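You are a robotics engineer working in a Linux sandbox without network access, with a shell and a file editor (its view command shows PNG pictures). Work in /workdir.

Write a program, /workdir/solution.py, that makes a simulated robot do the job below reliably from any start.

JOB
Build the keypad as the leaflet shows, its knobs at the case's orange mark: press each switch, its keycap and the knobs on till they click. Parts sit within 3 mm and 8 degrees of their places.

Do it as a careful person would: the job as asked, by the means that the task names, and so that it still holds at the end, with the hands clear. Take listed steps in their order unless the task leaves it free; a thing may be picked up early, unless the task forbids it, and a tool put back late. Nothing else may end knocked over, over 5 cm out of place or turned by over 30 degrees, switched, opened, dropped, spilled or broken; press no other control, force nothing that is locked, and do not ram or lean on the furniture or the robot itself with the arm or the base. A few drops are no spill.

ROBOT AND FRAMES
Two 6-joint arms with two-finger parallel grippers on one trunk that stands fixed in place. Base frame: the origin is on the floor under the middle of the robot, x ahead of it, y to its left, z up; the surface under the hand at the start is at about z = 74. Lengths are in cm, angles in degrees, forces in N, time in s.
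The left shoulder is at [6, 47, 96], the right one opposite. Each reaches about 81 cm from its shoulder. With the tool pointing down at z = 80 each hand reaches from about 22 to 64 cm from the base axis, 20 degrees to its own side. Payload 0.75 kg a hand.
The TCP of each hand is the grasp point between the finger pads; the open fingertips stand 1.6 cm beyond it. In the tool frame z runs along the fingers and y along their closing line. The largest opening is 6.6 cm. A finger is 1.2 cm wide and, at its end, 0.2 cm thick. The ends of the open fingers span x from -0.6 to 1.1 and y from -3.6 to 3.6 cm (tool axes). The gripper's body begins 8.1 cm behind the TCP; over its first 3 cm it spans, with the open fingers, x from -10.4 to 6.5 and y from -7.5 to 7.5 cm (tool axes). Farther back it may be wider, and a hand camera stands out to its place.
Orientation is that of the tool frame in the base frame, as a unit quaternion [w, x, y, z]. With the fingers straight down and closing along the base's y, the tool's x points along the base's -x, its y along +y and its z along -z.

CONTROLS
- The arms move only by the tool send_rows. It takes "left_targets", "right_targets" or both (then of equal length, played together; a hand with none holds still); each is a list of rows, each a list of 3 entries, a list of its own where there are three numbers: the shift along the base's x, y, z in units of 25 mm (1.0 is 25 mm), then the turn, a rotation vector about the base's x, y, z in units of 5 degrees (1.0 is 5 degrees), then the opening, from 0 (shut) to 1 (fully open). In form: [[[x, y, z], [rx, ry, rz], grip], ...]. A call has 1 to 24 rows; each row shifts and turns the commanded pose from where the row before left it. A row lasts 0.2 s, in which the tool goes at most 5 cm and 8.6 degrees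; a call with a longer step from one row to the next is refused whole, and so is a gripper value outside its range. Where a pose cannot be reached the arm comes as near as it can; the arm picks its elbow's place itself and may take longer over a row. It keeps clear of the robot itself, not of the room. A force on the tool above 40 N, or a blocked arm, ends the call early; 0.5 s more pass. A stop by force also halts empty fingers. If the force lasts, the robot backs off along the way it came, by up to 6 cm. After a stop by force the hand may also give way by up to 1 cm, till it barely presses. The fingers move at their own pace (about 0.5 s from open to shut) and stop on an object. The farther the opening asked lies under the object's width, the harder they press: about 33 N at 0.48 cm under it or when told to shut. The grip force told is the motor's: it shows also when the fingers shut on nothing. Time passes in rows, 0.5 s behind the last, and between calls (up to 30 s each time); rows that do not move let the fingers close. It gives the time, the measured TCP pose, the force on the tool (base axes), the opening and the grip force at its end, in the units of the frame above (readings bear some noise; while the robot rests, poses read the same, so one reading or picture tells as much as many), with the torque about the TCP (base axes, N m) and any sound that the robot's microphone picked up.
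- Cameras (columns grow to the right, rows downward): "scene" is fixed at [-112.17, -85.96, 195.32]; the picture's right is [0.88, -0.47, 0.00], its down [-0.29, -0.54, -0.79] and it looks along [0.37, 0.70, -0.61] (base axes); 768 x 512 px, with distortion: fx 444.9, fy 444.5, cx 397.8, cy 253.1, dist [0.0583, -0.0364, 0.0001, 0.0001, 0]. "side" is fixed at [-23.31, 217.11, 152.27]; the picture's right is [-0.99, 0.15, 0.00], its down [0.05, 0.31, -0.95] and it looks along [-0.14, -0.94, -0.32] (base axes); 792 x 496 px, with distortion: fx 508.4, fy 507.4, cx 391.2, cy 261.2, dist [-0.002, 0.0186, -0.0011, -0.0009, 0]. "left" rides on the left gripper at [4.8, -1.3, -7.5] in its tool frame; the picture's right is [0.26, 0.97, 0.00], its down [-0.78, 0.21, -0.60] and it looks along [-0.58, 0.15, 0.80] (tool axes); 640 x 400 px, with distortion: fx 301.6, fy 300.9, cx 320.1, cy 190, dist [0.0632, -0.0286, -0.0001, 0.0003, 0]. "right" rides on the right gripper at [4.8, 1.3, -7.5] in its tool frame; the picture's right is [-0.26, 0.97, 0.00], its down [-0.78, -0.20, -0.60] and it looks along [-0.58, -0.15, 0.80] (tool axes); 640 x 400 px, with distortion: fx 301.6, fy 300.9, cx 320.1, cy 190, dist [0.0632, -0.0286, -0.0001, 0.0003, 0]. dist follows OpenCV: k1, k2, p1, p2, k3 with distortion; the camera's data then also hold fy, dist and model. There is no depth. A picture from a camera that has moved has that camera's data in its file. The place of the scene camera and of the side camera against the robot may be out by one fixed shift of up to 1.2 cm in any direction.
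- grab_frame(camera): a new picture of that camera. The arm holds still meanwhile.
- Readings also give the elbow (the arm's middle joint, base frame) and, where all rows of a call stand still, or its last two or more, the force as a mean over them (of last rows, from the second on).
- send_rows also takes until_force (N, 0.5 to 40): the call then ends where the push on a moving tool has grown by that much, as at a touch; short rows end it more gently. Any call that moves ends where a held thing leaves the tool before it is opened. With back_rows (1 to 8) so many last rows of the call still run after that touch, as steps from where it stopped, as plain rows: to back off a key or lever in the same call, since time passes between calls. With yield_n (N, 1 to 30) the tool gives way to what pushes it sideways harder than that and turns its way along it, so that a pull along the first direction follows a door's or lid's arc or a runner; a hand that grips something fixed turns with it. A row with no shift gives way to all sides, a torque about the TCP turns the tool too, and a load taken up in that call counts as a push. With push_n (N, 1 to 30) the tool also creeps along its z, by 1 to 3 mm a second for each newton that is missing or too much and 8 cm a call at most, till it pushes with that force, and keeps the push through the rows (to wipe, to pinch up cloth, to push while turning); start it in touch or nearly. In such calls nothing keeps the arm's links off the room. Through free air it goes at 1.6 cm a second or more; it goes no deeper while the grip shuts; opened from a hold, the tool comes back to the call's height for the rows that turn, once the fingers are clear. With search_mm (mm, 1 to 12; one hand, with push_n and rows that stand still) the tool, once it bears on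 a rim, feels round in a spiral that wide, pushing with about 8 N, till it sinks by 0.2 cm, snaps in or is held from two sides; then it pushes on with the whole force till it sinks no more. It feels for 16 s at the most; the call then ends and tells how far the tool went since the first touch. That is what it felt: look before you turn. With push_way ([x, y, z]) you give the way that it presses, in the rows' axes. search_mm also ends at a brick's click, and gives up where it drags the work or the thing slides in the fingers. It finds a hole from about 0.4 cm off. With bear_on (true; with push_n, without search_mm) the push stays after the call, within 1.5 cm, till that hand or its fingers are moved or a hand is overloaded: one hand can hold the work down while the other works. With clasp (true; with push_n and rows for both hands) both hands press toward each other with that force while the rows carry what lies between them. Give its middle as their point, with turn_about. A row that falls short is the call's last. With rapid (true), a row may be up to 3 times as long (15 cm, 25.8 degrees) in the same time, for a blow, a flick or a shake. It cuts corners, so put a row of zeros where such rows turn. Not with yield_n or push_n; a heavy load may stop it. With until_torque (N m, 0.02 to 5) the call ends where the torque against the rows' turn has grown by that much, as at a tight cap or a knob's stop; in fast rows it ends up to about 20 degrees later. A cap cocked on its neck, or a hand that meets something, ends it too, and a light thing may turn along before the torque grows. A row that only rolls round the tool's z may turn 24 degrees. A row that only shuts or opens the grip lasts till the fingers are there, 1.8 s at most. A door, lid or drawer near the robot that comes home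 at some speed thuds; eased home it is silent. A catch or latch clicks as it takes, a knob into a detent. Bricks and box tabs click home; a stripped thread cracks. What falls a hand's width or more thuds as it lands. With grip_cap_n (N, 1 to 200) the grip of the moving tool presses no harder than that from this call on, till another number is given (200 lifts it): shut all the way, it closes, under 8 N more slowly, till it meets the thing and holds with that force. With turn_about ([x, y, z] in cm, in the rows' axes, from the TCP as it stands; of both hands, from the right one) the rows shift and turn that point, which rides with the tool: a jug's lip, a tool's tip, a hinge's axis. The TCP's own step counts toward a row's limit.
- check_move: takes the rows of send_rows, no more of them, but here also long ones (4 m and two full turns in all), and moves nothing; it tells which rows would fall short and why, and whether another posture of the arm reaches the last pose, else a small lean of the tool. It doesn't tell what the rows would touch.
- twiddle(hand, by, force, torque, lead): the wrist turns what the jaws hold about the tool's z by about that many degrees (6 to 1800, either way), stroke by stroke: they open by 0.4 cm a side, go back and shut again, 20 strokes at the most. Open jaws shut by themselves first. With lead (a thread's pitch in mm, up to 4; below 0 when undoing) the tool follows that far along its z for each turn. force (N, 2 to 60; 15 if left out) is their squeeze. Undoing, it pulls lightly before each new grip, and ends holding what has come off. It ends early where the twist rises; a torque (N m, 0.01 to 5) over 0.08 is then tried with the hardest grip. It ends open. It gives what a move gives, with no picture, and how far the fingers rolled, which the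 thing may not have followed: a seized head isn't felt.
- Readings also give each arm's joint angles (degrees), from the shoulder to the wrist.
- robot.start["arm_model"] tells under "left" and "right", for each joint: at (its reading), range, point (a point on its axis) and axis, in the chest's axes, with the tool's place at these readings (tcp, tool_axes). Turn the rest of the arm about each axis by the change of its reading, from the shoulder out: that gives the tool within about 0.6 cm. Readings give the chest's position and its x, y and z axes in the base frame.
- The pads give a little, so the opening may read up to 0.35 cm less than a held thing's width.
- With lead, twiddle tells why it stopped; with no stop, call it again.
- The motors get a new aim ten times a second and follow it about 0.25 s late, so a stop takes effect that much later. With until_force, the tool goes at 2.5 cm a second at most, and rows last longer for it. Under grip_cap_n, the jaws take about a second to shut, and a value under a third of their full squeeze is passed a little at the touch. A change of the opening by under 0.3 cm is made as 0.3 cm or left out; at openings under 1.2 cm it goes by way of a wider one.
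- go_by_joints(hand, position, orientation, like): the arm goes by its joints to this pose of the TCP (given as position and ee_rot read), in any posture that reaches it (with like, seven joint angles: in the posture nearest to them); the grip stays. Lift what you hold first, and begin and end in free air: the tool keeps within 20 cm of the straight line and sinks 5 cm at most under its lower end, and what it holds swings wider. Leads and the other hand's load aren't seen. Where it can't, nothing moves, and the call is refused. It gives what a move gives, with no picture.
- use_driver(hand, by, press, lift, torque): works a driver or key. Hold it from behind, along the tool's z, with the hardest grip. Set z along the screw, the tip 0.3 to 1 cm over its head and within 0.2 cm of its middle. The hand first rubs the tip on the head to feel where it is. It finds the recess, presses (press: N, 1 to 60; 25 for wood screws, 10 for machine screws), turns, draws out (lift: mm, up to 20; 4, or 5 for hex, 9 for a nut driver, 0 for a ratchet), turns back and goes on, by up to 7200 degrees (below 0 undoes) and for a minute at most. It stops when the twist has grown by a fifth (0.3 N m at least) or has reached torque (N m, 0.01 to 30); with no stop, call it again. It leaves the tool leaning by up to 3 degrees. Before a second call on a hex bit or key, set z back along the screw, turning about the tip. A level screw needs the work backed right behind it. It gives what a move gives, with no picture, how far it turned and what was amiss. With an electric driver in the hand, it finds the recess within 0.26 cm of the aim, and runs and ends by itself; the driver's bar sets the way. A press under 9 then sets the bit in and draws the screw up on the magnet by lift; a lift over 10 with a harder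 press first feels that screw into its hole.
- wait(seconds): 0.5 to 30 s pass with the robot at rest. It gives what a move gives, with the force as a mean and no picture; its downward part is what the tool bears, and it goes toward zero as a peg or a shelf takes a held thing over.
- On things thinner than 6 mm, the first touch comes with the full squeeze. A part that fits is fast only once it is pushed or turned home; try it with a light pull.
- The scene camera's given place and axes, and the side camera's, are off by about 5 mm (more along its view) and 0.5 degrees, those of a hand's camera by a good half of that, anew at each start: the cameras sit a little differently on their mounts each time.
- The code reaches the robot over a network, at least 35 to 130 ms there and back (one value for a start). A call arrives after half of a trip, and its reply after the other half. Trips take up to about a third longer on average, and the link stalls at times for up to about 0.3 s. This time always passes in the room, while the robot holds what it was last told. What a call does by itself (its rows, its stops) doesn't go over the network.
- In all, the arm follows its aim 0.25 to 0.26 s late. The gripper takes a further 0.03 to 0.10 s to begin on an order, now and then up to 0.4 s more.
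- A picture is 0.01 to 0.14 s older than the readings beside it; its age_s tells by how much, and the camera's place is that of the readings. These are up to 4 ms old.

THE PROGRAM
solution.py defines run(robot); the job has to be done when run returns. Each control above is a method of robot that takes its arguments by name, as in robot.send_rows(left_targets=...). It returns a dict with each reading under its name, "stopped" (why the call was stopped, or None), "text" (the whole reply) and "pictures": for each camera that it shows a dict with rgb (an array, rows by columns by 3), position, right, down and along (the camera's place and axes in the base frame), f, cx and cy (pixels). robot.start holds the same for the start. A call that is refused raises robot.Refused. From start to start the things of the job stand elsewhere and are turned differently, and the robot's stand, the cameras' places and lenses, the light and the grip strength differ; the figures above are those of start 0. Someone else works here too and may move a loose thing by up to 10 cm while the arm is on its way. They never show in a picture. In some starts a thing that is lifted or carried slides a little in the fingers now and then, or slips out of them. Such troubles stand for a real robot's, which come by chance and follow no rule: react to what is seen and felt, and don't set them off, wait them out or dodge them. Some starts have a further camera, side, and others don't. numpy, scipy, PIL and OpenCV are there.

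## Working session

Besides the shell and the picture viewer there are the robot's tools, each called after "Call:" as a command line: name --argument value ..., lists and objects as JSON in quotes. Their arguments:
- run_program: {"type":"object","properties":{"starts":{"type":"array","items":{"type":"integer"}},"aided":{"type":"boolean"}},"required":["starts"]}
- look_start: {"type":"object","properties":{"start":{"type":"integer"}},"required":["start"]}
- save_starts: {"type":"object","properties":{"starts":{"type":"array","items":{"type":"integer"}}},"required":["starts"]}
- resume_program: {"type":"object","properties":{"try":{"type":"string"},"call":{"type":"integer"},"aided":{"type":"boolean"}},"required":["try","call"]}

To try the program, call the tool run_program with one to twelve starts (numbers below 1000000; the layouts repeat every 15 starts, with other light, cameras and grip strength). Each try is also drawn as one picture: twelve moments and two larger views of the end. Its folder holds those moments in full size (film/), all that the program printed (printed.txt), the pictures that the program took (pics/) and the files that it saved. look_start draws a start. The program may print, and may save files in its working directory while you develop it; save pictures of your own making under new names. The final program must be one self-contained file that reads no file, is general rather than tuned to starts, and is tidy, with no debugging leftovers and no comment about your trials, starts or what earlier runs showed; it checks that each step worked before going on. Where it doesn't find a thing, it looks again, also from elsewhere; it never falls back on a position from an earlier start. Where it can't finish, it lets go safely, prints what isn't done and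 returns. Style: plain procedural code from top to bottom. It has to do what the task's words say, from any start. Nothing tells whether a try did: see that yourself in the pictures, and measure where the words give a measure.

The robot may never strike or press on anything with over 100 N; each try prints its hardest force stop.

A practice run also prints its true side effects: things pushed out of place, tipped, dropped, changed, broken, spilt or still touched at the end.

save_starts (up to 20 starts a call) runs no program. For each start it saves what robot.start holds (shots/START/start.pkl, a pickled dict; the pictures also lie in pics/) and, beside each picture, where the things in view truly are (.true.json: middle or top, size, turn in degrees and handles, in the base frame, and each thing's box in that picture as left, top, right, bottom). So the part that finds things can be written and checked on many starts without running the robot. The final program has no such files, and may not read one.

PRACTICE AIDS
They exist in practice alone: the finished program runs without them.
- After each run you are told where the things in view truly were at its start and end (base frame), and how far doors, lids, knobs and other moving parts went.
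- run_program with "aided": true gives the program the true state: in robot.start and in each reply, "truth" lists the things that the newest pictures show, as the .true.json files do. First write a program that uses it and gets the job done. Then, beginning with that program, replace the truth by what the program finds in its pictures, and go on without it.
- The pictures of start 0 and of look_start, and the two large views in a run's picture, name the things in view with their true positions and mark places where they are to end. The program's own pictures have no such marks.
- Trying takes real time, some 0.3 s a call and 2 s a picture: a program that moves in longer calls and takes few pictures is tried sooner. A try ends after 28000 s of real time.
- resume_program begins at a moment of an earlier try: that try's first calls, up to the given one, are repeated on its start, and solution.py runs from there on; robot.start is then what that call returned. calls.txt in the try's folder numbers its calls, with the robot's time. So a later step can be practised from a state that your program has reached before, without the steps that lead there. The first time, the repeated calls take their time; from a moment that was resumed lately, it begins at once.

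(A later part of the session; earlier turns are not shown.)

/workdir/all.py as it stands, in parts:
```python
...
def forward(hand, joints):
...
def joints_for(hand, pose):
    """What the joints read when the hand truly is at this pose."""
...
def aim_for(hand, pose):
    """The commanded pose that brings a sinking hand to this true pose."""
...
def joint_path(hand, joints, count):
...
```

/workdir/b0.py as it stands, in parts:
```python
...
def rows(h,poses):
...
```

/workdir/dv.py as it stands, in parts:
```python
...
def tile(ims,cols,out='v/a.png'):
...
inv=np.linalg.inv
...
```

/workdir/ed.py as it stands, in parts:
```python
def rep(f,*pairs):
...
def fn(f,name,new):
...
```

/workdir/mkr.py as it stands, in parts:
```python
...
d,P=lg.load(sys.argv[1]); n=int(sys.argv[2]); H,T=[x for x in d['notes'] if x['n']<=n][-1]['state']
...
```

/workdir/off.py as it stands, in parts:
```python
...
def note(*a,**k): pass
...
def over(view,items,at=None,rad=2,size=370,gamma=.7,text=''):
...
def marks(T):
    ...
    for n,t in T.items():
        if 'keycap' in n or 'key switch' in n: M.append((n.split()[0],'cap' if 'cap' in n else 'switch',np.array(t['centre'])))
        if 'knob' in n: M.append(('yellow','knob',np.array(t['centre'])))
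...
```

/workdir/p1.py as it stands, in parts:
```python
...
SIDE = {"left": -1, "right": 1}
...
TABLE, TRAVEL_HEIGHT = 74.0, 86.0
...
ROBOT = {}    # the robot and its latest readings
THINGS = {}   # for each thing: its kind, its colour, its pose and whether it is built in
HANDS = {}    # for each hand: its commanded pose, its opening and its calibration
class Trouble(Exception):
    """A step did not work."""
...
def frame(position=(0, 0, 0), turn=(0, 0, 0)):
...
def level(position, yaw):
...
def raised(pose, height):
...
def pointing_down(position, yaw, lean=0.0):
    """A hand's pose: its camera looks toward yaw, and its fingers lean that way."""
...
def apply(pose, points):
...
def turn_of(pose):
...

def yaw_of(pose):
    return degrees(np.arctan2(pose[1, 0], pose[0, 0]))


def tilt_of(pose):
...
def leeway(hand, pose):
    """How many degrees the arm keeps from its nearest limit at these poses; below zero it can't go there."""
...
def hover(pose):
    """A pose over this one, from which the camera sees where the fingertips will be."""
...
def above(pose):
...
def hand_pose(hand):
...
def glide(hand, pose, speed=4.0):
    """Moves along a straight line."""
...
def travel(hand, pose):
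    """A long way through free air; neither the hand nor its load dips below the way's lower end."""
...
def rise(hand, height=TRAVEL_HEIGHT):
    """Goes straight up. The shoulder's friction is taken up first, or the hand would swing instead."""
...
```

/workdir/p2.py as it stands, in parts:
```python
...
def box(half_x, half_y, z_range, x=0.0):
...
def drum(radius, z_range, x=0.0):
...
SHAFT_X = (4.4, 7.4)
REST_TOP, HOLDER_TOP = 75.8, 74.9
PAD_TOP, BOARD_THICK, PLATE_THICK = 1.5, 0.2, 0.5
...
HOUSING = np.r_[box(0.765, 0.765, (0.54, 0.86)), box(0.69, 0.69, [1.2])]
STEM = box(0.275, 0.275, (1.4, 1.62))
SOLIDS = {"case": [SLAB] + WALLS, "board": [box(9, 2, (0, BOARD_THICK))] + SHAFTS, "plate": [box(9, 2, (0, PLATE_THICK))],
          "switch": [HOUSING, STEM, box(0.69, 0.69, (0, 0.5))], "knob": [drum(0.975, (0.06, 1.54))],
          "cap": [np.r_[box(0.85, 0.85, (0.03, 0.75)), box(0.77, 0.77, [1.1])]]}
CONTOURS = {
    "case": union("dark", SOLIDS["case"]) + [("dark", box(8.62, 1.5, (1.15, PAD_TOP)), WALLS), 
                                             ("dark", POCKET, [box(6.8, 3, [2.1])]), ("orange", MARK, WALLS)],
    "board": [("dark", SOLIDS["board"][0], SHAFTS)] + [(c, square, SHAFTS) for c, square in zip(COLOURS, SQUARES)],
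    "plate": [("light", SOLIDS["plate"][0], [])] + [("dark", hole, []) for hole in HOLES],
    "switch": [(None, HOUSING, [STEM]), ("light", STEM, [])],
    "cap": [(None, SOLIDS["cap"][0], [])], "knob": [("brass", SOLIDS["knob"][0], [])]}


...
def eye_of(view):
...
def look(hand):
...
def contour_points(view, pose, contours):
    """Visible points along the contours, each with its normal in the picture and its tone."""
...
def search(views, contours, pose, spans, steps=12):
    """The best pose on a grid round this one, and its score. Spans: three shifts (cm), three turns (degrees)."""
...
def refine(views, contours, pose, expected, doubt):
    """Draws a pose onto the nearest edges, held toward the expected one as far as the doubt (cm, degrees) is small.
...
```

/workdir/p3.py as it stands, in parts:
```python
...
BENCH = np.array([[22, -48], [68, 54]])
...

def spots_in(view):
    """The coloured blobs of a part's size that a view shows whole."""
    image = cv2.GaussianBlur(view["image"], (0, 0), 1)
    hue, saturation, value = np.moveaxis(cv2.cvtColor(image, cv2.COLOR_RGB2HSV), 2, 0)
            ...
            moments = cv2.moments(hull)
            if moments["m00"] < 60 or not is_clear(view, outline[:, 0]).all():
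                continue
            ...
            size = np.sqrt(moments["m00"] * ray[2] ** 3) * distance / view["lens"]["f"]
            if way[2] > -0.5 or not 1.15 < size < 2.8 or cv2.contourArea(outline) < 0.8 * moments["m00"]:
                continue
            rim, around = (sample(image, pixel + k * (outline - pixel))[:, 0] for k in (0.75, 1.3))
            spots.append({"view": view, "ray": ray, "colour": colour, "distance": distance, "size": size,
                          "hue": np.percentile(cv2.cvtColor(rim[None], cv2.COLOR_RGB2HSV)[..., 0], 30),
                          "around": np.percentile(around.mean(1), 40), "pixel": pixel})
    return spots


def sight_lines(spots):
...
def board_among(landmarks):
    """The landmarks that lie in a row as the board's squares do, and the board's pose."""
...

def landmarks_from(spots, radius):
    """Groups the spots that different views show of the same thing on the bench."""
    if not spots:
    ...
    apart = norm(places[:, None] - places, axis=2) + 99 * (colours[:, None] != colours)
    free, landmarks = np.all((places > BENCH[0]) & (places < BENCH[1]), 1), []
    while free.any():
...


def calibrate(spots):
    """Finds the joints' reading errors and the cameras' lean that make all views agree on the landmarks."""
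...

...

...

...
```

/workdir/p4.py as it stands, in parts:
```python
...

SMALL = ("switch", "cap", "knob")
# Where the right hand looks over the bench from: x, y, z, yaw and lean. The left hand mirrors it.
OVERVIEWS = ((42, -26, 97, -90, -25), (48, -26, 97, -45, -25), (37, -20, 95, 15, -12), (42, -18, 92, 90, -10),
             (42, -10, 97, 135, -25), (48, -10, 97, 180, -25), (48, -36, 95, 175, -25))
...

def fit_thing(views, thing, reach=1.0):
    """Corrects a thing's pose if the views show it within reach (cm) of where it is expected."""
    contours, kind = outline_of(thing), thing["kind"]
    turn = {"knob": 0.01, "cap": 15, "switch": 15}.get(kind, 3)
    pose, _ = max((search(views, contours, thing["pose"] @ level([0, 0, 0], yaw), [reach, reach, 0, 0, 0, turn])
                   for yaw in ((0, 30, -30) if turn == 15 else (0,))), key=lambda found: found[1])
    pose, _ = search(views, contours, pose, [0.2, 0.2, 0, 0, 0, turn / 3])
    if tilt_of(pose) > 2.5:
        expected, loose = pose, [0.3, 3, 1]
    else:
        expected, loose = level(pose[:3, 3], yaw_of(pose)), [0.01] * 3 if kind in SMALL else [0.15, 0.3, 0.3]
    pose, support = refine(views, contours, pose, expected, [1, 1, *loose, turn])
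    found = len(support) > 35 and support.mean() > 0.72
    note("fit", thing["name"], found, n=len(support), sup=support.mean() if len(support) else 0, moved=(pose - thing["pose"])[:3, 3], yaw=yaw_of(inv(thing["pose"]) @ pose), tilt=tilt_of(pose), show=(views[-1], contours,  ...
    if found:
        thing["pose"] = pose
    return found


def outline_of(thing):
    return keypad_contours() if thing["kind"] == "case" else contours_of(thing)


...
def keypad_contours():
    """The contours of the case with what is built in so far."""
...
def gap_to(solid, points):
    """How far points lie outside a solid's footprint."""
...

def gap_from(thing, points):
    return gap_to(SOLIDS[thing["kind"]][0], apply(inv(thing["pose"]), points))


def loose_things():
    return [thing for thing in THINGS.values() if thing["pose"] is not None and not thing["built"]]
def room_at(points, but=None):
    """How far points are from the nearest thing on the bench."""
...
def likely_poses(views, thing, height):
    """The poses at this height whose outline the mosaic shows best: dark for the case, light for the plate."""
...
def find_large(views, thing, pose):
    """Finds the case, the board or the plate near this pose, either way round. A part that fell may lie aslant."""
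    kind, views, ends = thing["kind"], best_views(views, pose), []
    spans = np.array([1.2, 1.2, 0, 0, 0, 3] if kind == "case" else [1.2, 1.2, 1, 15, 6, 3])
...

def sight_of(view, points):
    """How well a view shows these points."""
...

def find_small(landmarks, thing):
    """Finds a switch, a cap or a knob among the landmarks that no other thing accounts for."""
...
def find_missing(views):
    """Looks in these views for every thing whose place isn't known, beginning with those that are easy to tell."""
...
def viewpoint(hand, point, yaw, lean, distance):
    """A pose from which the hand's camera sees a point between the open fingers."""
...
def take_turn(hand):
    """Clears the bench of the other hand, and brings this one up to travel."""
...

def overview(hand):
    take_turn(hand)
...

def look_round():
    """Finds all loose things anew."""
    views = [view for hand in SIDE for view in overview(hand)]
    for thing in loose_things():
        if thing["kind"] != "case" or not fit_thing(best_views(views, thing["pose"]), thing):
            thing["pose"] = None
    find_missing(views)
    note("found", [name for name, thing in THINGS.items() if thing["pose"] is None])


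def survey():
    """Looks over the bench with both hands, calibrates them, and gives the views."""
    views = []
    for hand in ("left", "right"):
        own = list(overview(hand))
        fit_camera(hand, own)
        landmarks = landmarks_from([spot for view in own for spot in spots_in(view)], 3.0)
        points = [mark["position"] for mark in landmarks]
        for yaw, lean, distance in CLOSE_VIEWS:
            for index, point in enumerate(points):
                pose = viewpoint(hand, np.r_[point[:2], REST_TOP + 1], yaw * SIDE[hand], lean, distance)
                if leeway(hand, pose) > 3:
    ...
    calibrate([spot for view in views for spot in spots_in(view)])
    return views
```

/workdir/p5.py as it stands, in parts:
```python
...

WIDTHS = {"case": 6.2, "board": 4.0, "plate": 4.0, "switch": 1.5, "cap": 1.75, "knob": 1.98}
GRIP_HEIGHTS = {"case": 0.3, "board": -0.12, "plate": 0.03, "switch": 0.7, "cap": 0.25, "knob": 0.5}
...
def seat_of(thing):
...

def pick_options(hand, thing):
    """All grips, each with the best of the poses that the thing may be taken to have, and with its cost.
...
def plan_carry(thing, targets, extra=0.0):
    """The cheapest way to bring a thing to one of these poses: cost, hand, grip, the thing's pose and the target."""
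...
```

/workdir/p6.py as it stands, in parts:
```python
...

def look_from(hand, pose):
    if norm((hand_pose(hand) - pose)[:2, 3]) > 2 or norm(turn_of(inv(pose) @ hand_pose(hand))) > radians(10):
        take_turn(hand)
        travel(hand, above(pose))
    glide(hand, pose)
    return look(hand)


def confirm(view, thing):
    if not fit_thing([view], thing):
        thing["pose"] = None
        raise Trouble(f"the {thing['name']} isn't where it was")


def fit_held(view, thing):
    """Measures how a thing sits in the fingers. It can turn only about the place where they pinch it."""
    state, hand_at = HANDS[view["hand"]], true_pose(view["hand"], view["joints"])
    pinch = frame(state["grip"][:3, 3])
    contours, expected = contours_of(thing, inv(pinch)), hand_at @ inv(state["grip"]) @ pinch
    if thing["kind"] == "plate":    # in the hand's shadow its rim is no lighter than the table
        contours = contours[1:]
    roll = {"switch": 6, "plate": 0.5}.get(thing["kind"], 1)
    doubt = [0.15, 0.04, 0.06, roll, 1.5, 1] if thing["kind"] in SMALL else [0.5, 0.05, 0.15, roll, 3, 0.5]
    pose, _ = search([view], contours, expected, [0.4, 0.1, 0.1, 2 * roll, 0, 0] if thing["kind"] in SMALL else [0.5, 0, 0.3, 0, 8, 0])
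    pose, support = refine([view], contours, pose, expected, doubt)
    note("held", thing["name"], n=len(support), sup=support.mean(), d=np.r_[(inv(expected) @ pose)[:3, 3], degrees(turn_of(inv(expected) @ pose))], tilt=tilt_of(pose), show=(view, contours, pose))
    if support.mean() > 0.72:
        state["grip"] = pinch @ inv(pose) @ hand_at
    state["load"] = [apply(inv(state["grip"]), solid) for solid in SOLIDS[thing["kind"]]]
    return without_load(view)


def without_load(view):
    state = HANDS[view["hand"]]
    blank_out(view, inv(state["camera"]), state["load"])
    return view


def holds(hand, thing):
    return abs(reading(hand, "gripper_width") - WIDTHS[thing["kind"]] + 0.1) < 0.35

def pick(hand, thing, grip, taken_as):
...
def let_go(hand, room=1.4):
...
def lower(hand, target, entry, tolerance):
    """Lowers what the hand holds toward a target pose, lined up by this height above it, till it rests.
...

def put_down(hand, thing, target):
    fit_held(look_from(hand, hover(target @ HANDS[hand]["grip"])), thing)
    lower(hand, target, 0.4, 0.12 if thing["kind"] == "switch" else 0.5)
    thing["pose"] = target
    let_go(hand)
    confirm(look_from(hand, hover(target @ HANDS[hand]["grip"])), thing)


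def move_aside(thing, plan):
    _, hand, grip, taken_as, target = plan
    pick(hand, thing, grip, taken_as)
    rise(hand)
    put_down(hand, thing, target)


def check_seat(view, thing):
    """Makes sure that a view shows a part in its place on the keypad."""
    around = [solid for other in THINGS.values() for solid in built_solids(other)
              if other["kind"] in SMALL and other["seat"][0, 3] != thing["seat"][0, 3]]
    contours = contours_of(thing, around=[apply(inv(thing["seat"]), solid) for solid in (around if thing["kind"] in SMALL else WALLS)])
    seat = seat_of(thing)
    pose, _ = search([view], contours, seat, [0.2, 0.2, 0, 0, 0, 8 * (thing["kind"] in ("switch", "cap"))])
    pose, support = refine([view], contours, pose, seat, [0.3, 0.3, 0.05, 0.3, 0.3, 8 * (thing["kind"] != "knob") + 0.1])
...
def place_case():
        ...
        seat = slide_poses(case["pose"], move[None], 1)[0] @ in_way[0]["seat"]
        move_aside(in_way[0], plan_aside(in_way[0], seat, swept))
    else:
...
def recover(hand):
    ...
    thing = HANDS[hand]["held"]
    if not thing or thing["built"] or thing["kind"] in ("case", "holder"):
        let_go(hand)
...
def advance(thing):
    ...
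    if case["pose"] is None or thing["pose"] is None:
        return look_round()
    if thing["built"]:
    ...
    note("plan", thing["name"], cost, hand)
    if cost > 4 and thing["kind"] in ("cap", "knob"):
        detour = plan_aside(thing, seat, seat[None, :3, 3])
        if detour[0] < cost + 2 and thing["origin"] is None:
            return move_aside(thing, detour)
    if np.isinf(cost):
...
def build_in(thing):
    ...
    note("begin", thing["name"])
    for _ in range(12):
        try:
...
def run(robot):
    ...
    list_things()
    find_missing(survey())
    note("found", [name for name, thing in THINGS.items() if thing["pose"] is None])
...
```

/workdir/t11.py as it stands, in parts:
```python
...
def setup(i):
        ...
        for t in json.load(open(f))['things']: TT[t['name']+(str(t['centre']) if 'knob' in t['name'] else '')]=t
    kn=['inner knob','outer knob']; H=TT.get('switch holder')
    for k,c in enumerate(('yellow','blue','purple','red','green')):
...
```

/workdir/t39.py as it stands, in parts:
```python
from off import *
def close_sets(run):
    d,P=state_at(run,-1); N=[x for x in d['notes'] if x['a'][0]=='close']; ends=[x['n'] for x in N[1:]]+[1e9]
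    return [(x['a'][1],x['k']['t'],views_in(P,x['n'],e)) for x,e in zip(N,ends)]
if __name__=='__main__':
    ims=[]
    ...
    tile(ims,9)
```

View /workdir/v/a.png

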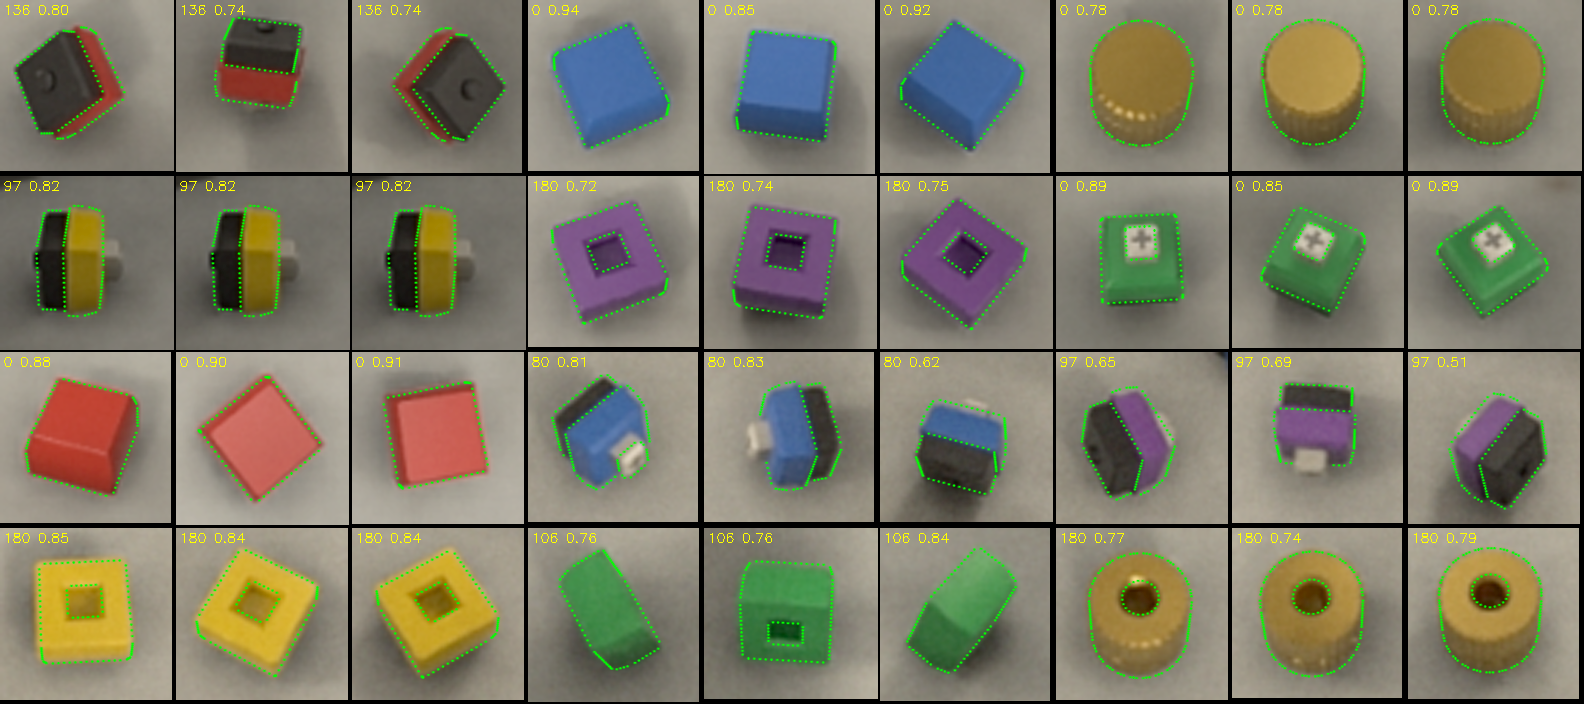

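```bash
cd /workdir && mkdir -p bak && cp p?.py bak/ && python - <<'E'
from ed import *
# ---- p1
fn('p1.py','yaw_of','''
def yaw_of(pose):
    return degrees(np.arctan2(-pose[0, 1], pose[1, 1]))
''')
fn('p1.py','strain','')
# ---- p2
rep('p2.py','''STEM = box(0.275, 0.275, (1.4, 1.62))
''','''STEM, FOOT, POST = box(0.275, 0.275, (1.4, 1.62)), box(0.69, 0.69, (0.03, 0.5)), box(0.15, 0.15, [-0.2])
CAP, KNOB = np.r_[box(0.85, 0.85, (0.03, 0.75)), box(0.77, 0.77, [1.1])], drum(0.975, (0.06, 1.54))
''','''          "switch": [HOUSING, STEM, box(0.69, 0.69, (0, 0.5))], "knob": [drum(0.975, (0.06, 1.54))],
          "cap": [np.r_[box(0.85, 0.85, (0.03, 0.75)), box(0.77, 0.77, [1.1])]]}
''','''          "switch": [HOUSING, STEM, FOOT, POST], "cap": [CAP], "knob": [KNOB]}
''','''    "switch": [(None, HOUSING, [STEM]), ("light", STEM, [])],
    "cap": [(None, SOLIDS["cap"][0], [])], "knob": [("brass", SOLIDS["knob"][0], [])]}
''','''    "switch": [(None, HOUSING, [STEM]), ("light", STEM, [])], "cap": [(None, CAP, [])], "knob": [("brass", KNOB, [])]}

# A small part that fell may lie at any of these tilts about its y. Which contours it shows then
# goes by how high the camera stands over the part's own level (as a sine, from and to).
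SMALL = ("switch", "cap", "knob")
MIDDLES = {"switch": 0.7, "cap": 0.55, "knob": 0.8}
TILTS = {"switch": (0, 20, 80, 97, 136, 180), "cap": (0, 106, 180), "knob": (0, 90, 180)}
FACETS = {"switch": [(0, 1, (None, HOUSING, [STEM])), (0.45, 1, ("light", STEM, [])), (0, 0.6, ("dark", FOOT, [HOUSING])),
                     (-1, 0, (None, HOUSING, [FOOT])), (-1, 0, ("dark", FOOT, []))],
          "cap": [(-1, 1, (None, CAP, [])), (-1, -0.3, ("dark", box(0.33, 0.33, [0]), []))],
          "knob": [(-1, 1, ("brass", KNOB, [])), (-1, -0.3, ("dark", drum(0.35, [0]), []))]}
''')
fn('p2.py','contours_of','''
def tilted(thing, middle, yaw, tilt):
    """The pose of a small part with its middle at this point."""
    return level(middle, yaw) @ frame(turn=[0, radians(tilt), 0]) @ frame([0, 0, -MIDDLES[thing["kind"]]])


def foot_of(thing, pose):
    return apply(pose, np.concatenate(SOLIDS[thing["kind"]]))[:, 2].min()


def is_tipped(thing):
    return thing["kind"] in SMALL and tilt_of(thing["pose"]) > 45


def contours_of(thing, pose=np.eye(4), around=(), eye=None):
    """A thing's contours at a pose, as far as they lie clear of these solids. The eye is given in the thing's frame."""
    contours = CONTOURS[thing["kind"]]
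    if eye is not None and is_tipped(thing):
        height = (eye[2, 3] - MIDDLES[thing["kind"]]) / norm(eye[:3, 3])
        contours = [contour for low, high, contour in FACETS[thing["kind"]] if low <= max(height, -1) < high]
    return [(tone or thing["colour"], apply(pose, solid), [apply(pose, own) for own in others] + list(around))
            for tone, solid, others in contours]
''')
# ---- p3
rep('p3.py','''def spots_in(view):
    """The coloured blobs of a part's size that a view shows whole."""
''','''def spots_in(view, upright=True):
    """The coloured blobs of a part's size that a view shows whole. A part that isn't upright may show less colour."""
    least_area, least_size, least_filled = (60, 1.15, 0.8) if upright else (20, 0.6, 0)
''','moments["m00"] < 60','moments["m00"] < least_area','not 1.15 < size < 2.8 or cv2.contourArea(outline) < 0.8 *','not least_size < size < 2.8 or cv2.contourArea(outline) < least_filled *',
'''def landmarks_from(spots, radius):
    """Groups the spots that different views show of the same thing on the bench."""''','''def landmarks_from(spots, radius, margin=0):
    """Groups the spots that different views show of the same thing, on the bench or within a margin of it."""''',
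'(places > BENCH[0]) & (places < BENCH[1])','(places > BENCH[0] - margin) & (places < BENCH[1] + margin)',
'if way[2] > -0.5 or not','if way[2] > (-0.5 if upright else -0.3) or not',', "size": size,',',',', "pixel": pixel}','}')
# ---- p4
rep('p4.py','SMALL = ("switch", "cap", "knob")\n','')
fn('p4.py','fit_thing','''
def fit_thing(views, thing, reach=1.0):
    """Corrects a thing's pose if the views show it within reach (cm) of where it is expected."""
    kind = thing["kind"]
    start = level(thing["pose"][:3, 3], yaw_of(thing["pose"])) if kind in SMALL else thing["pose"]
    stance = inv(start) @ thing["pose"]
    contours = outline_of(thing, stance, eye=inv(thing["pose"]) @ eye_of(views[0]))
    turn = 3 if kind not in SMALL else 0.01 if kind == "knob" and abs(stance[2, 2]) > 0.9 else 15
    pose, _ = max((search(views, contours, start @ level([0, 0, 0], yaw), [reach, reach, 0, 0, 0, turn])
                   for yaw in ((0, 30, -30) if turn == 15 else (0,))), key=lambda found: found[1])
    pose, _ = search(views, contours, pose, [0.2, 0.2, 0, 0, 0, turn / 3])
    if tilt_of(pose) > 2.5:
        expected, loose = pose, [0.3, 3, 1]
    else:
        expected, loose = level(pose[:3, 3], yaw_of(pose)), [0.01] * 3 if kind in SMALL else [0.15, 0.3, 0.3]
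    pose, support = refine(views, contours, pose, expected, [1, 1, *loose, turn])
    found = len(support) > 35 and support.mean() > (0.6 if is_tipped(thing) else 0.72)
    note("fit", thing["name"], found, n=len(support), sup=support.mean() if len(support) else 0, moved=(pose - start)[:3, 3], yaw=yaw_of(inv(start) @ pose), tilt=tilt_of(pose), show=(views[-1], contours, pose))
    if found:
        thing["pose"] = pose @ stance
    return found
''')
fn('p4.py','outline_of','''
def outline_of(thing, pose=np.eye(4), eye=None):
    return keypad_contours() if thing["kind"] == "case" else contours_of(thing, pose, eye=eye)
''')
fn('p4.py','gap_from','''
def gap_from(thing, points):
    flat = inv(level(thing["pose"][:3, 3], yaw_of(thing["pose"])))
    return gap_to(apply(flat @ thing["pose"], SOLIDS[thing["kind"]][0]), apply(flat, points))
''')
fn('p4.py','best_views','''
def best_views(views, thing, pose):
    """The views that show a thing at this pose best."""
    return sorted(views, key=lambda view: -sight_of(view, spine_of(thing, pose)))[:1 if thing["kind"] in SMALL else 4]
''')
rep('p4.py','def sight_of(','''def spine_of(thing, pose):
    """Points along the length of a thing at this pose."""
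    return apply(pose, [[x * SOLIDS[thing["kind"]][0][:, 0].max(), 0, 1] for x in np.linspace(-1, 1, 10)])


def sight_of(''','best_views(views, pose), []','best_views(views, thing, pose), []')
fn('p4.py','overview','''
def look_from(hand, pose):
    if norm((hand_pose(hand) - pose)[:2, 3]) > 2 or norm(turn_of(inv(pose) @ hand_pose(hand))) > radians(10):
        take_turn(hand)
        travel(hand, above(pose))
    glide(hand, pose)
    return look(hand)


def overview(hand, shift=(0, 0, 0)):
    """Views over the whole bench, taken that far from the usual places where the arm allows it."""
    take_turn(hand)
    for x, y, z, yaw, lean in OVERVIEWS:
        pose = pointing_down([x, y * SIDE[hand], z], yaw * SIDE[hand], lean)
        travel(hand, frame(shift) @ pose if leeway(hand, frame(shift) @ pose) > 1 else pose)
        yield look(hand)


def close_views(point):
    """Views of a point from three sides, by the hand that has most ways to see it."""
    ways = {hand: np.array([viewpoint(hand, point, yaw, lean, 10) for yaw in range(0, 360, 20) for lean in range(-30, 46, 15)])
            for hand in SIDE}
    ways = {hand: poses[np.minimum(leeway(hand, poses), leeway(hand, above(poses))) > 0] for hand, poses in ways.items()}
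    hand = max(ways, key=lambda hand: len(ways[hand]))
    eyes = (ways[hand] @ HANDS[hand]["camera"])[:, :3, 3]
    for side in (60, 180, 300) if len(eyes) else ():
        yield look_from(hand, ways[hand][norm(eyes - apply(level(point, side), [11, 0, 17]), axis=1).argmin()])


def miss_of(spot, point):
    """How far a spot's line of sight passes a point."""
    return norm(np.cross(apply(inv(eye_of(spot["view"])), point), spot["ray"]))


def stray_spots(view):
    """The spots of a view that no part with a known place accounts for."""
    known = [(thing["colour"], apply(seat_of(thing) if thing["built"] else thing["pose"], [0, 0, 0.7]))
             for thing in THINGS.values() if thing["kind"] in SMALL and thing["pose"] is not None]
    return [spot for spot in spots_in(view, False)
            if all(colour != spot["colour"] or miss_of(spot, point) > 0.9 for colour, point in known)]


def crossing(origins, points):
    """Where the lines from these origins through these points meet; they may leave the height to the table."""
    ways = (points - origins) / norm(points - origins, axis=1, keepdims=True)
    across = np.eye(3) - ways[:, :, None] * ways[:, None]
    return np.linalg.solve(across.sum(0) + np.diag([0, 0, 0.02]),
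                           np.einsum("nij,nj->i", across, origins) + [0, 0, 0.02 * (TABLE + 0.75)])


def try_stance(views, thing, middle, yaw, tilt):
    """How well the views bear out that a small part lies so: in all, for each contour point, and the corrected pose."""
    trial, fits = dict(thing, pose=tilted(thing, middle, yaw, tilt)), []
    for view in views:
        contours = contours_of(trial, frame(-middle) @ trial["pose"], eye=inv(trial["pose"]) @ eye_of(view))
        pose, score = search([view], contours, frame(middle), [0.6, 0.6, 0, 0, 0, 7])
        count = len(contour_points(view, inv(eye_of(view)) @ pose, contours)[0])
        fits.append((count * (score - 0.35), score, eye_of(view)[:3, 3], pose[:3, 3], yaw_of(pose)))
    merits, scores, eyes, middles, turns = map(np.array, zip(*fits))
    return merits.sum(), scores.mean(), tilted(thing, crossing(eyes, middles), yaw + turns.mean(), tilt)


def examine(point, parts):
    """Looks closely whether one of these parts of one colour lies near a point, and which way up."""
    spots = []
    for view in close_views(point):
        near = [spot for spot in stray_spots(view) if spot["colour"] == parts[0]["colour"] and miss_of(spot, point) < 3]
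        spots += sorted(near, key=lambda spot: miss_of(spot, point))[:1]
    if len(spots) < 2:
        return
    origins, ways = sight_lines(spots)
    views, middle = [spot["view"] for spot in spots], crossing(origins, origins + ways)
    _, score, pose, part = max(((*try_stance(views, part, middle, yaw, tilt), part) for part in parts
                                for tilt in TILTS[part["kind"]] for yaw in range(0, 360 if tilt % 180 else 90, 15)),
                               key=lambda found: found[0])
    # A switch stands on its holder with its post in a hole.
    lift = min(TABLE - foot_of(part, pose), HOLDER_TOP - 0.2 * (tilt_of(pose) < 5) - foot_of(part, pose), key=abs)
    note("examined", part["name"], score, len(spots), at=pose[:3, 3], tilt=tilt_of(pose), yaw=yaw_of(pose), lift=lift, show=(views[-1], contours_of(dict(part, pose=pose), eye=inv(pose) @ eye_of(views[-1])), pose))
    if score > 0.55:
        part["pose"] = raised(pose, lift if lift > -0.45 else 0)
''')
fn('p4.py','look_round','''
def look_round():
    """Checks where all loose things are, each time from other places, and seeks those that are gone."""
    ROBOT["rounds"] += 1
    shift = apply(level([0, 0, 0], 137 * ROBOT["rounds"]), [min(2 * ROBOT["rounds"] - 2, 6), 0, 0])
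    views = [view for hand in SIDE for view in overview(hand, shift)]
    for thing in loose_things():
        if not fit_thing(best_views(views, thing, thing["pose"]), thing):
            thing["pose"] = None
    find_large_things(views)
    if THINGS["case"]["pose"] is None:
        return
    landmarks = landmarks_from([spot for view in views for spot in stray_spots(view)], 2.0, 8)
    # The board's squares show through the plate, so what lies on the keypad comes last.
    for mark in sorted(landmarks, key=lambda mark: (gap_from(THINGS["case"], mark["position"]) < 1, -len(mark["spots"]))):
        missing = [thing for thing in THINGS.values() if thing["pose"] is None and thing["colour"] == mark["colour"]]
        if missing:
            note("candidate", mark["colour"], len(mark["spots"]), at=mark["position"])
            examine(mark["position"], missing)
    note("found", [name for name, thing in THINGS.items() if thing["pose"] is None])
''')
fn('p4.py','find_small','''
def find_small_things(views):
    """Finds the switches on their holder, and the caps and knobs that stand on the table."""
    for mark in landmarks_in(views, 0.8):
        missing = [thing for thing in THINGS.values()
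                   if thing["pose"] is None and (thing["kind"], thing["colour"]) == (mark["kind"], mark["colour"])]
        if missing and room_at(mark["position"]) > 0.3:
            trial = dict(missing[0], pose=frame([*mark["position"][:2], HOLDER_TOP if mark["kind"] == "switch" else TABLE]))
            nearest = sorted(mark["spots"], key=lambda spot: spot["distance"])[:3]
            if fit_thing([spot["view"] for spot in nearest], trial, 0.4):
                missing[0]["pose"] = trial["pose"]
''')
fn('p4.py','find_missing','''
def find_large_things(views):
    """Looks in these views for the board, the plate and the case, as far as their places aren't known."""
    squares, pose = board_among(landmarks_in(views, 0.8))
    if THINGS["board"]["pose"] is None and squares:
        find_large(views, THINGS["board"], pose)
    for name, height in (("plate", REST_TOP), ("plate", TABLE), ("case", TABLE)):
        thing = THINGS[name]
        poses = likely_poses(views, thing, height) if thing["pose"] is None else []
        while poses and thing["pose"] is None:
            find_large(views, thing, poses.pop(0))
''')
rep('p4.py','''        landmarks = landmarks_from([spot for view in own for spot in spots_in(view)], 3.0)
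        points = [mark["position"] for mark in landmarks]
''','''        points = [mark["position"] for mark in landmarks_in(own, 3.0)]
''','''    return views
''','''    find_small_things(views)
    find_large_things(views)
''','calibrates them, and gives the views','calibrates them, and finds the things')
rep('p3.py','def calibrate(','''def landmarks_in(views, radius):
    return landmarks_from([spot for view in views for spot in spots_in(view)], radius)


def calibrate(''')
# ---- p5
fn('p5.py','pick_options','''
def strain(hand, poses):
    """What it costs to come down to these poses: nothing if the hand is upright and far from the arm's limits,
    and endlessly much beyond them."""
    margin = np.min([leeway(hand, stop) for stop in (above(hover(poses)), raised(poses, 6), raised(poses, -1))], 0)
    lean = degrees(np.arctan2(-poses[..., 2, 0], -poses[..., 2, 2]))
    # With the camera underneath, a leaning hand sees its load from the side and judges it less well.
    costs = 6 * np.exp(-np.maximum(margin, 0) / 2.5) + np.maximum(lean / 17, -lean / 24) ** 2
    for x in (-10.9, 6) if THINGS["plate"]["built"] else ():
        body = (poses @ [x, 0, -9.7, 1])[..., :3]
        costs += 10 * np.maximum(KEYPAD_TOP + 0.5 - body[..., 2], 0) * (gap_from(THINGS["case"], body) < 4)
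    return np.where((margin > 0) & (lean > LEANS[0] - 1) & (lean < LEANS[-1] + 1), costs, np.inf)


def pick_options(hand, thing):
    """All grips, each with the best of the poses that the thing may be taken to have, and with its cost.
    A small part that lies level may be taken by any side, and a little askew: the fingers turn it square."""
    kind = thing["kind"]
    tilt = round(tilt_of(thing["pose"])) if kind in SMALL else 0
    ways = list(itertools.product((0, 180), LEANS, (0, 8, -8) if kind == "switch" and not tilt else (0,)))
    grips = np.array([frame(turn=radians([roll, -tilt, 0])) @ pointing_down([0, 0, 0], yaw, lean) for yaw, lean, roll in ways])
    grips[:, 2, 3] = MIDDLES[kind] if is_tipped(thing) else GRIP_HEIGHTS[kind] + 0.5 * abs(grips[:, 2, 0])
    askew = range(0, 90, 15) if kind == "knob" else (0, 8, -8)
    turns = list(itertools.product(range(0, 360, 90), askew)) if kind in SMALL and tilt % 180 == 0 else [(0, 0)]
    poses = np.array([thing["pose"] @ level([0, 0, 0], quarter + extra) for quarter, extra in turns])
    sides = np.array([[x, y * (WIDTHS[kind] / 2 + 0.8), 0.7] for x in (-0.7, 0.7) for y in (-1, 1)])
    room = np.array([room_at(apply(pose, sides), thing).min() for pose in poses])
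    costs = 30 * np.maximum(0.8 - room, 0) + [0 if kind == "knob" else abs(extra) / 3 for _, extra in turns]
    costs = costs[:, None] + strain(hand, poses[:, None] @ grips)
    return grips, poses[costs.argmin(0)], costs.min(0) + [abs(roll) / 2 for _, _, roll in ways]
''')
fn('p5.py','plan_aside','''
def free_places(thing, swept=()):
    """Places on the table where a small part can be put, clear of the other things, their stands and these points."""
    taken = [spine_of(other, other["origin"]) for other in THINGS.values()
             if other["origin"] is not None and other["origin"][2, 3] > TABLE + 0.5] + list(swept)
    places = np.array([[x, y, TABLE] for x in range(27, 52, 3) for y in range(-30, 31, 3)])
    places = [place for place in places[room_at(places, thing) > 4]
              if all(norm((points - place)[:, :2], axis=1).min() > 5.5 for points in taken)]
    if not places:
        raise Trouble(f"there is no free place for the {thing['name']}")
    return places


def plan_aside(thing, seat, swept=()):
    """The cheapest way to bring a small part to a free place, and from there to its seat."""
    places = [place - [0, 0, foot_of(thing, np.eye(4)).round(1)] for place in free_places(thing, swept)]
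    onward = [plan_carry(dict(thing, pose=frame(place)), seat[None])[0] for place in places]
    targets = np.array([level(place, yaw) for place in places for yaw in range(0, 360, 30)])
    return plan_carry(thing, targets, np.repeat(onward, 12) + 0.02 * norm((targets - thing["pose"])[:, :2, 3], axis=1))


def plan_righting(thing):
    """The best way to lay a tipped part down nearer to upright. From 30 degrees it drops onto its foot by itself;
    where one move can't turn it that far, it is laid so that the next one can."""
    targets, extra = [], []
    for place, yaw in itertools.product(free_places(thing), range(0, 360, 30)):
        middle = place + [0, 0, 0.8]
        takes = np.array([pointing_down(middle, yaw + 180, 42), pointing_down(middle, yaw, -30)])
        onward = min(min(strain(hand, takes).min() for hand in SIDE), 35)
        for tilt in (10, 20, 30, 80, 95, 110, 140, 170):
            pose = tilted(thing, middle, yaw, tilt)
            targets.append(raised(pose, TABLE - foot_of(thing, pose)))
            extra.append(0.1 * abs(place[1]) + ((tilt / 12) ** 2 if tilt < 45 else onward + (50 if tilt < 125 else 100)))
    return plan_carry(thing, np.array(targets), extra)
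''')
rep('p5.py','WIDTHS = {','LEANS = range(-33, 46, 3)    # any farther, and the gripper\'s body comes too near the table\nWIDTHS = {')
rep('p2.py','REST_TOP, HOLDER_TOP = 75.8, 74.9','REST_TOP, HOLDER_TOP, KEYPAD_TOP = 75.8, 74.9, 78.0')
# ---- p6
fn('p6.py','look_from','')
rep('p6.py','''    contours, expected = contours_of(thing, inv(pinch)), hand_at @ inv(state["grip"]) @ pinch
''','''    contours = contours_of(thing, inv(pinch), eye=state["grip"] @ state["camera"])
    expected = hand_at @ inv(state["grip"]) @ pinch
''','''    pinch = frame(state["grip"][:3, 3])
''','''    if not holds(view["hand"], thing):
        raise Trouble(f"the {thing['name']} has left the fingers")
    pinch = frame(state["grip"][:3, 3])
''','find_missing(survey())','survey()','plan_aside(in_way[0], seat, swept)','plan_aside(in_way[0], seat, [swept])','for _ in range(12):','for _ in range(18):','in ("case", "holder")','== "case"')
fn('p6.py','put_down','''
def put_down(hand, thing, target):
    fit_held(look_from(hand, hover(target @ HANDS[hand]["grip"])), thing)
    lower(hand, target, 0.4, 0.12 if thing["kind"] == "switch" and foot_of(thing, target) > TABLE + 0.4 else 0.5)
    thing["pose"] = None if thing["kind"] in SMALL else target
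    let_go(hand)
    if thing["kind"] in SMALL:
        examine(apply(target, [0, 0, 0.7]), [thing])
    else:
        confirm(look_from(hand, hover(target @ HANDS[hand]["grip"])), thing)
''')
fn('p6.py','move_aside','''
def move_aside(thing, plan):
    cost, hand, grip, taken_as, target = plan
    note("aside", thing["name"], cost, hand, at=target[:3, 3], tilt=tilt_of(target), yaw=yaw_of(target))
    if np.isinf(cost):
        raise Trouble(f"the {thing['name']} is out of reach")
    pick(hand, thing, grip, taken_as)
    rise(hand)
    put_down(hand, thing, target)
''')
rep('p6.py','''    seat = seat_of(thing)
    cost, hand''','''    if is_tipped(thing):
        return move_aside(thing, plan_righting(thing))
    seat = seat_of(thing)
    cost, hand''','''    if cost > 4 and thing["kind"] in ("cap", "knob"):
        detour = plan_aside(thing, seat, seat[None, :3, 3])
        if detour[0] < cost + 2 and thing["origin"] is None:
''','''    if cost > 4 and thing["kind"] in SMALL:
        detour = plan_aside(thing, seat)
        if detour[0] < cost + (2 if thing["origin"] is None and thing["kind"] != "switch" else -12):
''')
E
cat > t41.py <<'E'
import off
from t39 import *
ims=[]
for n,t,V in close_sets(sys.argv[1]):
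    name='inner knob' if 'knob' in n else n.replace('key switch','switch').replace('keycap','cap')
    for x in THINGS.values():
        if x['kind'] in SMALL: x['pose']=None
    th=THINGS[name]; off.close_views=lambda p:(V*2)[:max(2,len(V))]; N=[]; off.note=lambda *a,**k:N.append((a,k))
    t0=time.time(); examine(np.array(t['centre']),[x for x in THINGS.values() if x['colour']==th['colour']])
    a,k=N[-1]; sups=[]
    if th['pose'] is not None:
        for v in V: fit_thing([v],dict(th)); sups.append(N[-1][1]['sup'])
    t1=time.time(); P=plan_righting(th) if th['pose'] is not None and is_tipped(th) else None
    L=lambda p:degrees(np.arctan2(-p[2,0],-p[2,2]))
    print(n[:14],t['tilt'],'|',a[1],'%.2f tilt %d yaw %d lift %.2f'%(a[2],round(k['tilt']),k['yaw'],k['lift']),np.array(sups),'%.1fs'%(t1-t0),P and ('%.1f %s lean %.0f -> %.0f tilt %.0f yaw %.0f'%(P[0],P[1],L(P[3]@P[2]),L(P[4]@P[2]),tilt_of(P[4]),yaw_of(P[4])),P[4][:3,3]),'%.1fs'%(time.time()-t1))
E
python t41.py 038_start14
```

```text
red key switch 136 | red switch 0.75 tilt 136 yaw -51 lift 0.12 [0.99 1.   0.95] 1.8s ('52.7 right lean -18 -> 8 tilt 110 yaw 60', array([32.67, -0.57, 75.06])) 3.3s
blue keycap 0 | blue cap 0.89 tilt 0 yaw 33 lift 0.12 [1. 1. 1.] 1.8s None 0.0s
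brass knob[ 15 0 | inner knob 0.78 tilt 0 yaw -7 lift -0.11 [1.   1.   0.99] 2.6s None 0.0s
yellow key swi 97 | yellow switch 0.83 tilt 97 yaw 63 lift 0.03 [0.92] 1.7s ('inf left lean -33 -> 54 tilt 10 yaw -0', array([ 26.88, -30.  ,  74.22])) 1.7s
purple keycap 180 | purple cap 0.74 tilt 180 yaw 47 lift -0.06 [0.9  0.98 0.84] 1.8s ('58.2 right lean 36 -> -34 tilt 110 yaw 90', array([42.  , -0.52, 75.1 ])) 3.3s
green key swit 0 | green switch 0.88 tilt 0 yaw 43 lift 0.00 [1.   0.99 1.  ] 1.8s None 0.0s
red keycap 0 | red cap 0.89 tilt 0 yaw 11 lift -0.11 [0.99 1.   1.  ] 1.7s None 0.0s
blue key switc 80 | blue switch 0.77 tilt 80 yaw 180 lift 0.08 [0.95 1.   0.96] 1.8s ('9.9 right lean 18 -> -32 tilt 30 yaw 120', array([33.17, -0.3 , 74.32])) 2.9s
purple key swi 97 | purple switch 0.61 tilt 97 yaw -105 lift 0.04 [0.79 0.94 0.75] 1.8s ('13.8 left lean -27 -> 40 tilt 30 yaw -120', array([33.17,  0.3 , 74.32])) 3.4s
yellow keycap 180 | inner knob 0.93 tilt 90 yaw 148 lift 0.33 [] 2.5s None 0.0s
green keycap 106 | green cap 0.79 tilt 106 yaw 90 lift -0.01 [1.   0.89 1.  ] 1.7s ('18.5 left lean -33 -> 43 tilt 30 yaw -120', array([33.14,  0.24, 74.4 ])) 3.0s
brass knob[14. 180 | inner knob 0.76 tilt 180 yaw 0 lift -0.01 [0.96 1.   1.  ] 2.6s ('58.3 left lean 36 -> -34 tilt 110 yaw -90', array([42.  ,  0.75, 75.44])) 3.2s
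```

```bash
cd /workdir && cat > t42.py <<'E'
import off
from t39 import *
ims=[]
for n,t,V in close_sets(sys.argv[1]):
    if 'yellow' not in n and 'knob' not in n: continue
    c=np.array(t['centre']); S=[min([s for s in spots_in(v,False) if s['colour']=='yellow'],key=lambda s:miss_of(s,c)) for v in V]
    o,w=sight_lines(S); m=crossing(o,o+w); print(n,m-c,[s['hue'] for s in S])
    for name in ('yellow switch','yellow cap','inner knob'):
        th=THINGS[name]
        for tilt in TILTS[th['kind']]:
            b=max((try_stance(V,th,m,y,tilt) for y in range(0,360,15)),key=lambda x:x[0]); print('  ',name,tilt,'%.0f %.2f'%b[:2],end='')
        print()
E
python t42.py 038_start14
```

```text
brass knob[ 15. -10.] [-0.62 -0.38  0.06] [np.float32(39.983246), np.float32(40.38553), np.float32(40.382843)]
   yellow switch 0 -25 0.26   yellow switch 20 -19 0.27   yellow switch 80 -9 0.32   yellow switch 97 -12 0.31   yellow switch 136 -11 0.31   yellow switch 180 -21 0.27
   yellow cap 0 2 0.36   yellow cap 106 22 0.44   yellow cap 180 -20 0.28
   inner knob 0 123 0.78   inner knob 90 50 0.53   inner knob 180 98 0.62
yellow key switch [-0.48 -0.06 -0.05] [np.float32(45.688282)]
   yellow switch 0 -5 0.29   yellow switch 20 -2 0.32   yellow switch 80 20 0.59   yellow switch 97 46 0.83   yellow switch 136 -0 0.35   yellow switch 180 -7 0.27
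   yellow cap 0 2 0.38   yellow cap 106 7 0.42   yellow cap 180 2 0.37
   inner knob 0 -5 0.30   inner knob 90 9 0.44   inner knob 180 -8 0.29
yellow keycap [-0.27 -0.26  0.05] [np.float32(45.790455), np.float32(45.804173), np.float32(45.54589)]
   yellow switch 0 26 0.45   yellow switch 20 27 0.45   yellow switch 80 15 0.40   yellow switch 97 16 0.41   yellow switch 136 9 0.38   yellow switch 180 -12 0.31
   yellow cap 0 119 0.87   yellow cap 106 53 0.56   yellow cap 180 150 0.84
   inner knob 0 89 0.66   inner knob 90 167 0.93   inner knob 180 107 0.65
brass knob[14.  9.] [-0.17 -0.31  0.06] [np.float32(39.78469), np.float32(39.763), np.float32(40.434765)]
   yellow switch 0 -27 0.25   yellow switch 20 -16 0.28   yellow switch 80 -14 0.30   yellow switch 97 0 0.35   yellow switch 136 0 0.35   yellow switch 180 -15 0.29
   yellow cap 0 -6 0.33   yellow cap 106 5 0.37   yellow cap 180 31 0.45
   inner knob 0 114 0.75   inner knob 90 45 0.51   inner knob 180 149 0.76
```

```bash
cd /workdir && cat > t43.py <<'E'
import off
from t39 import *
ims=[]
for n,t,V in close_sets(sys.argv[1]):
    if 'yellow keycap' not in n: continue
    c=np.array(t['centre']); S=[min([s for s in spots_in(v,False) if s['colour']=='yellow'],key=lambda s:miss_of(s,c)) for v in V]
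    o,w=sight_lines(S); m=crossing(o,o+w)
    th=THINGS['inner knob']; R=[(try_stance(V,th,m,y,90)[:2],y) for y in range(0,360,15)]; print(np.array([r[0][1] for r in R])); y=max(R)[1]
    trial=dict(th,pose=tilted(th,m,y,90))
    for view in V:
        contours = contours_of(trial, frame(-m) @ trial["pose"], eye=inv(trial["pose"]) @ eye_of(view))
        pose, score = search([view], contours, frame(m), [0.6, 0.6, 0, 0, 0, 7]); ims.append(over(view,[(contours,pose)],at=m,text='%.2f'%score,size=300))
tile(ims,3)
E
python t43.py 038_start14
```

```text
[0.49 0.45 0.51 0.75 0.79 0.72 0.49 0.43 0.47 0.8  0.93 0.76 0.49 0.42 0.5  0.72 0.81 0.74 0.52 0.43 0.48 0.75 0.87 0.75]
```

View /workdir/v/a.png

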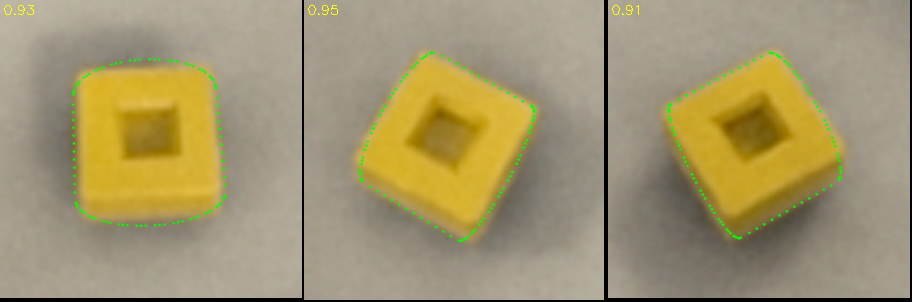

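```bash
cd /workdir && cp exp.py exp_drop.py && cat > exp.py <<'E'
def main():
    hand='right'; take_turn(hand)
    for yaw,lean in ((180,0),(90,0),(0,0),(180,30),(90,-30),(90,40)):
      for y in (0,-10,-18,-26,-36):
        out=[]
        for x in (26,24,22,20):
            pose=pointing_down([x,y,77],yaw,lean); j=degrees(joints_for(hand,pose))
            if abs(j[5])>171 or j[2]>150: out.append('-'); continue
            old=HANDS[hand]['aim']@frame(-TCP_TO_TIP); rows=[]
            path=joint_path(hand,joints_for(hand,pointing_down([36,y,86],yaw,lean)),6)+[aim_for(hand,pointing_down([36,y,86],yaw,lean)) if 0 else forward(hand,joints_for(hand,raised(pose,9))),forward(hand,joints_for(hand,pose))]
            for a in path:
                new=a@frame(-TCP_TO_TIP); rows.append([((new-old)[:3,3]/2.5).tolist(),(degrees(turn_of(new@inv(old)))/5).tolist(),1]); old=new
            r=ROBOT['robot'].check_move(right_targets=rows)
            out.append('%d[%d e%d]:%s'%(x,min(leeway(hand,pose),leeway(hand,raised(pose,9))),j[2],r['text'][:150]))
        print(yaw,lean,y,out)
E
python mkr.py 034_start14/ 88
```

```text
(no output)
```

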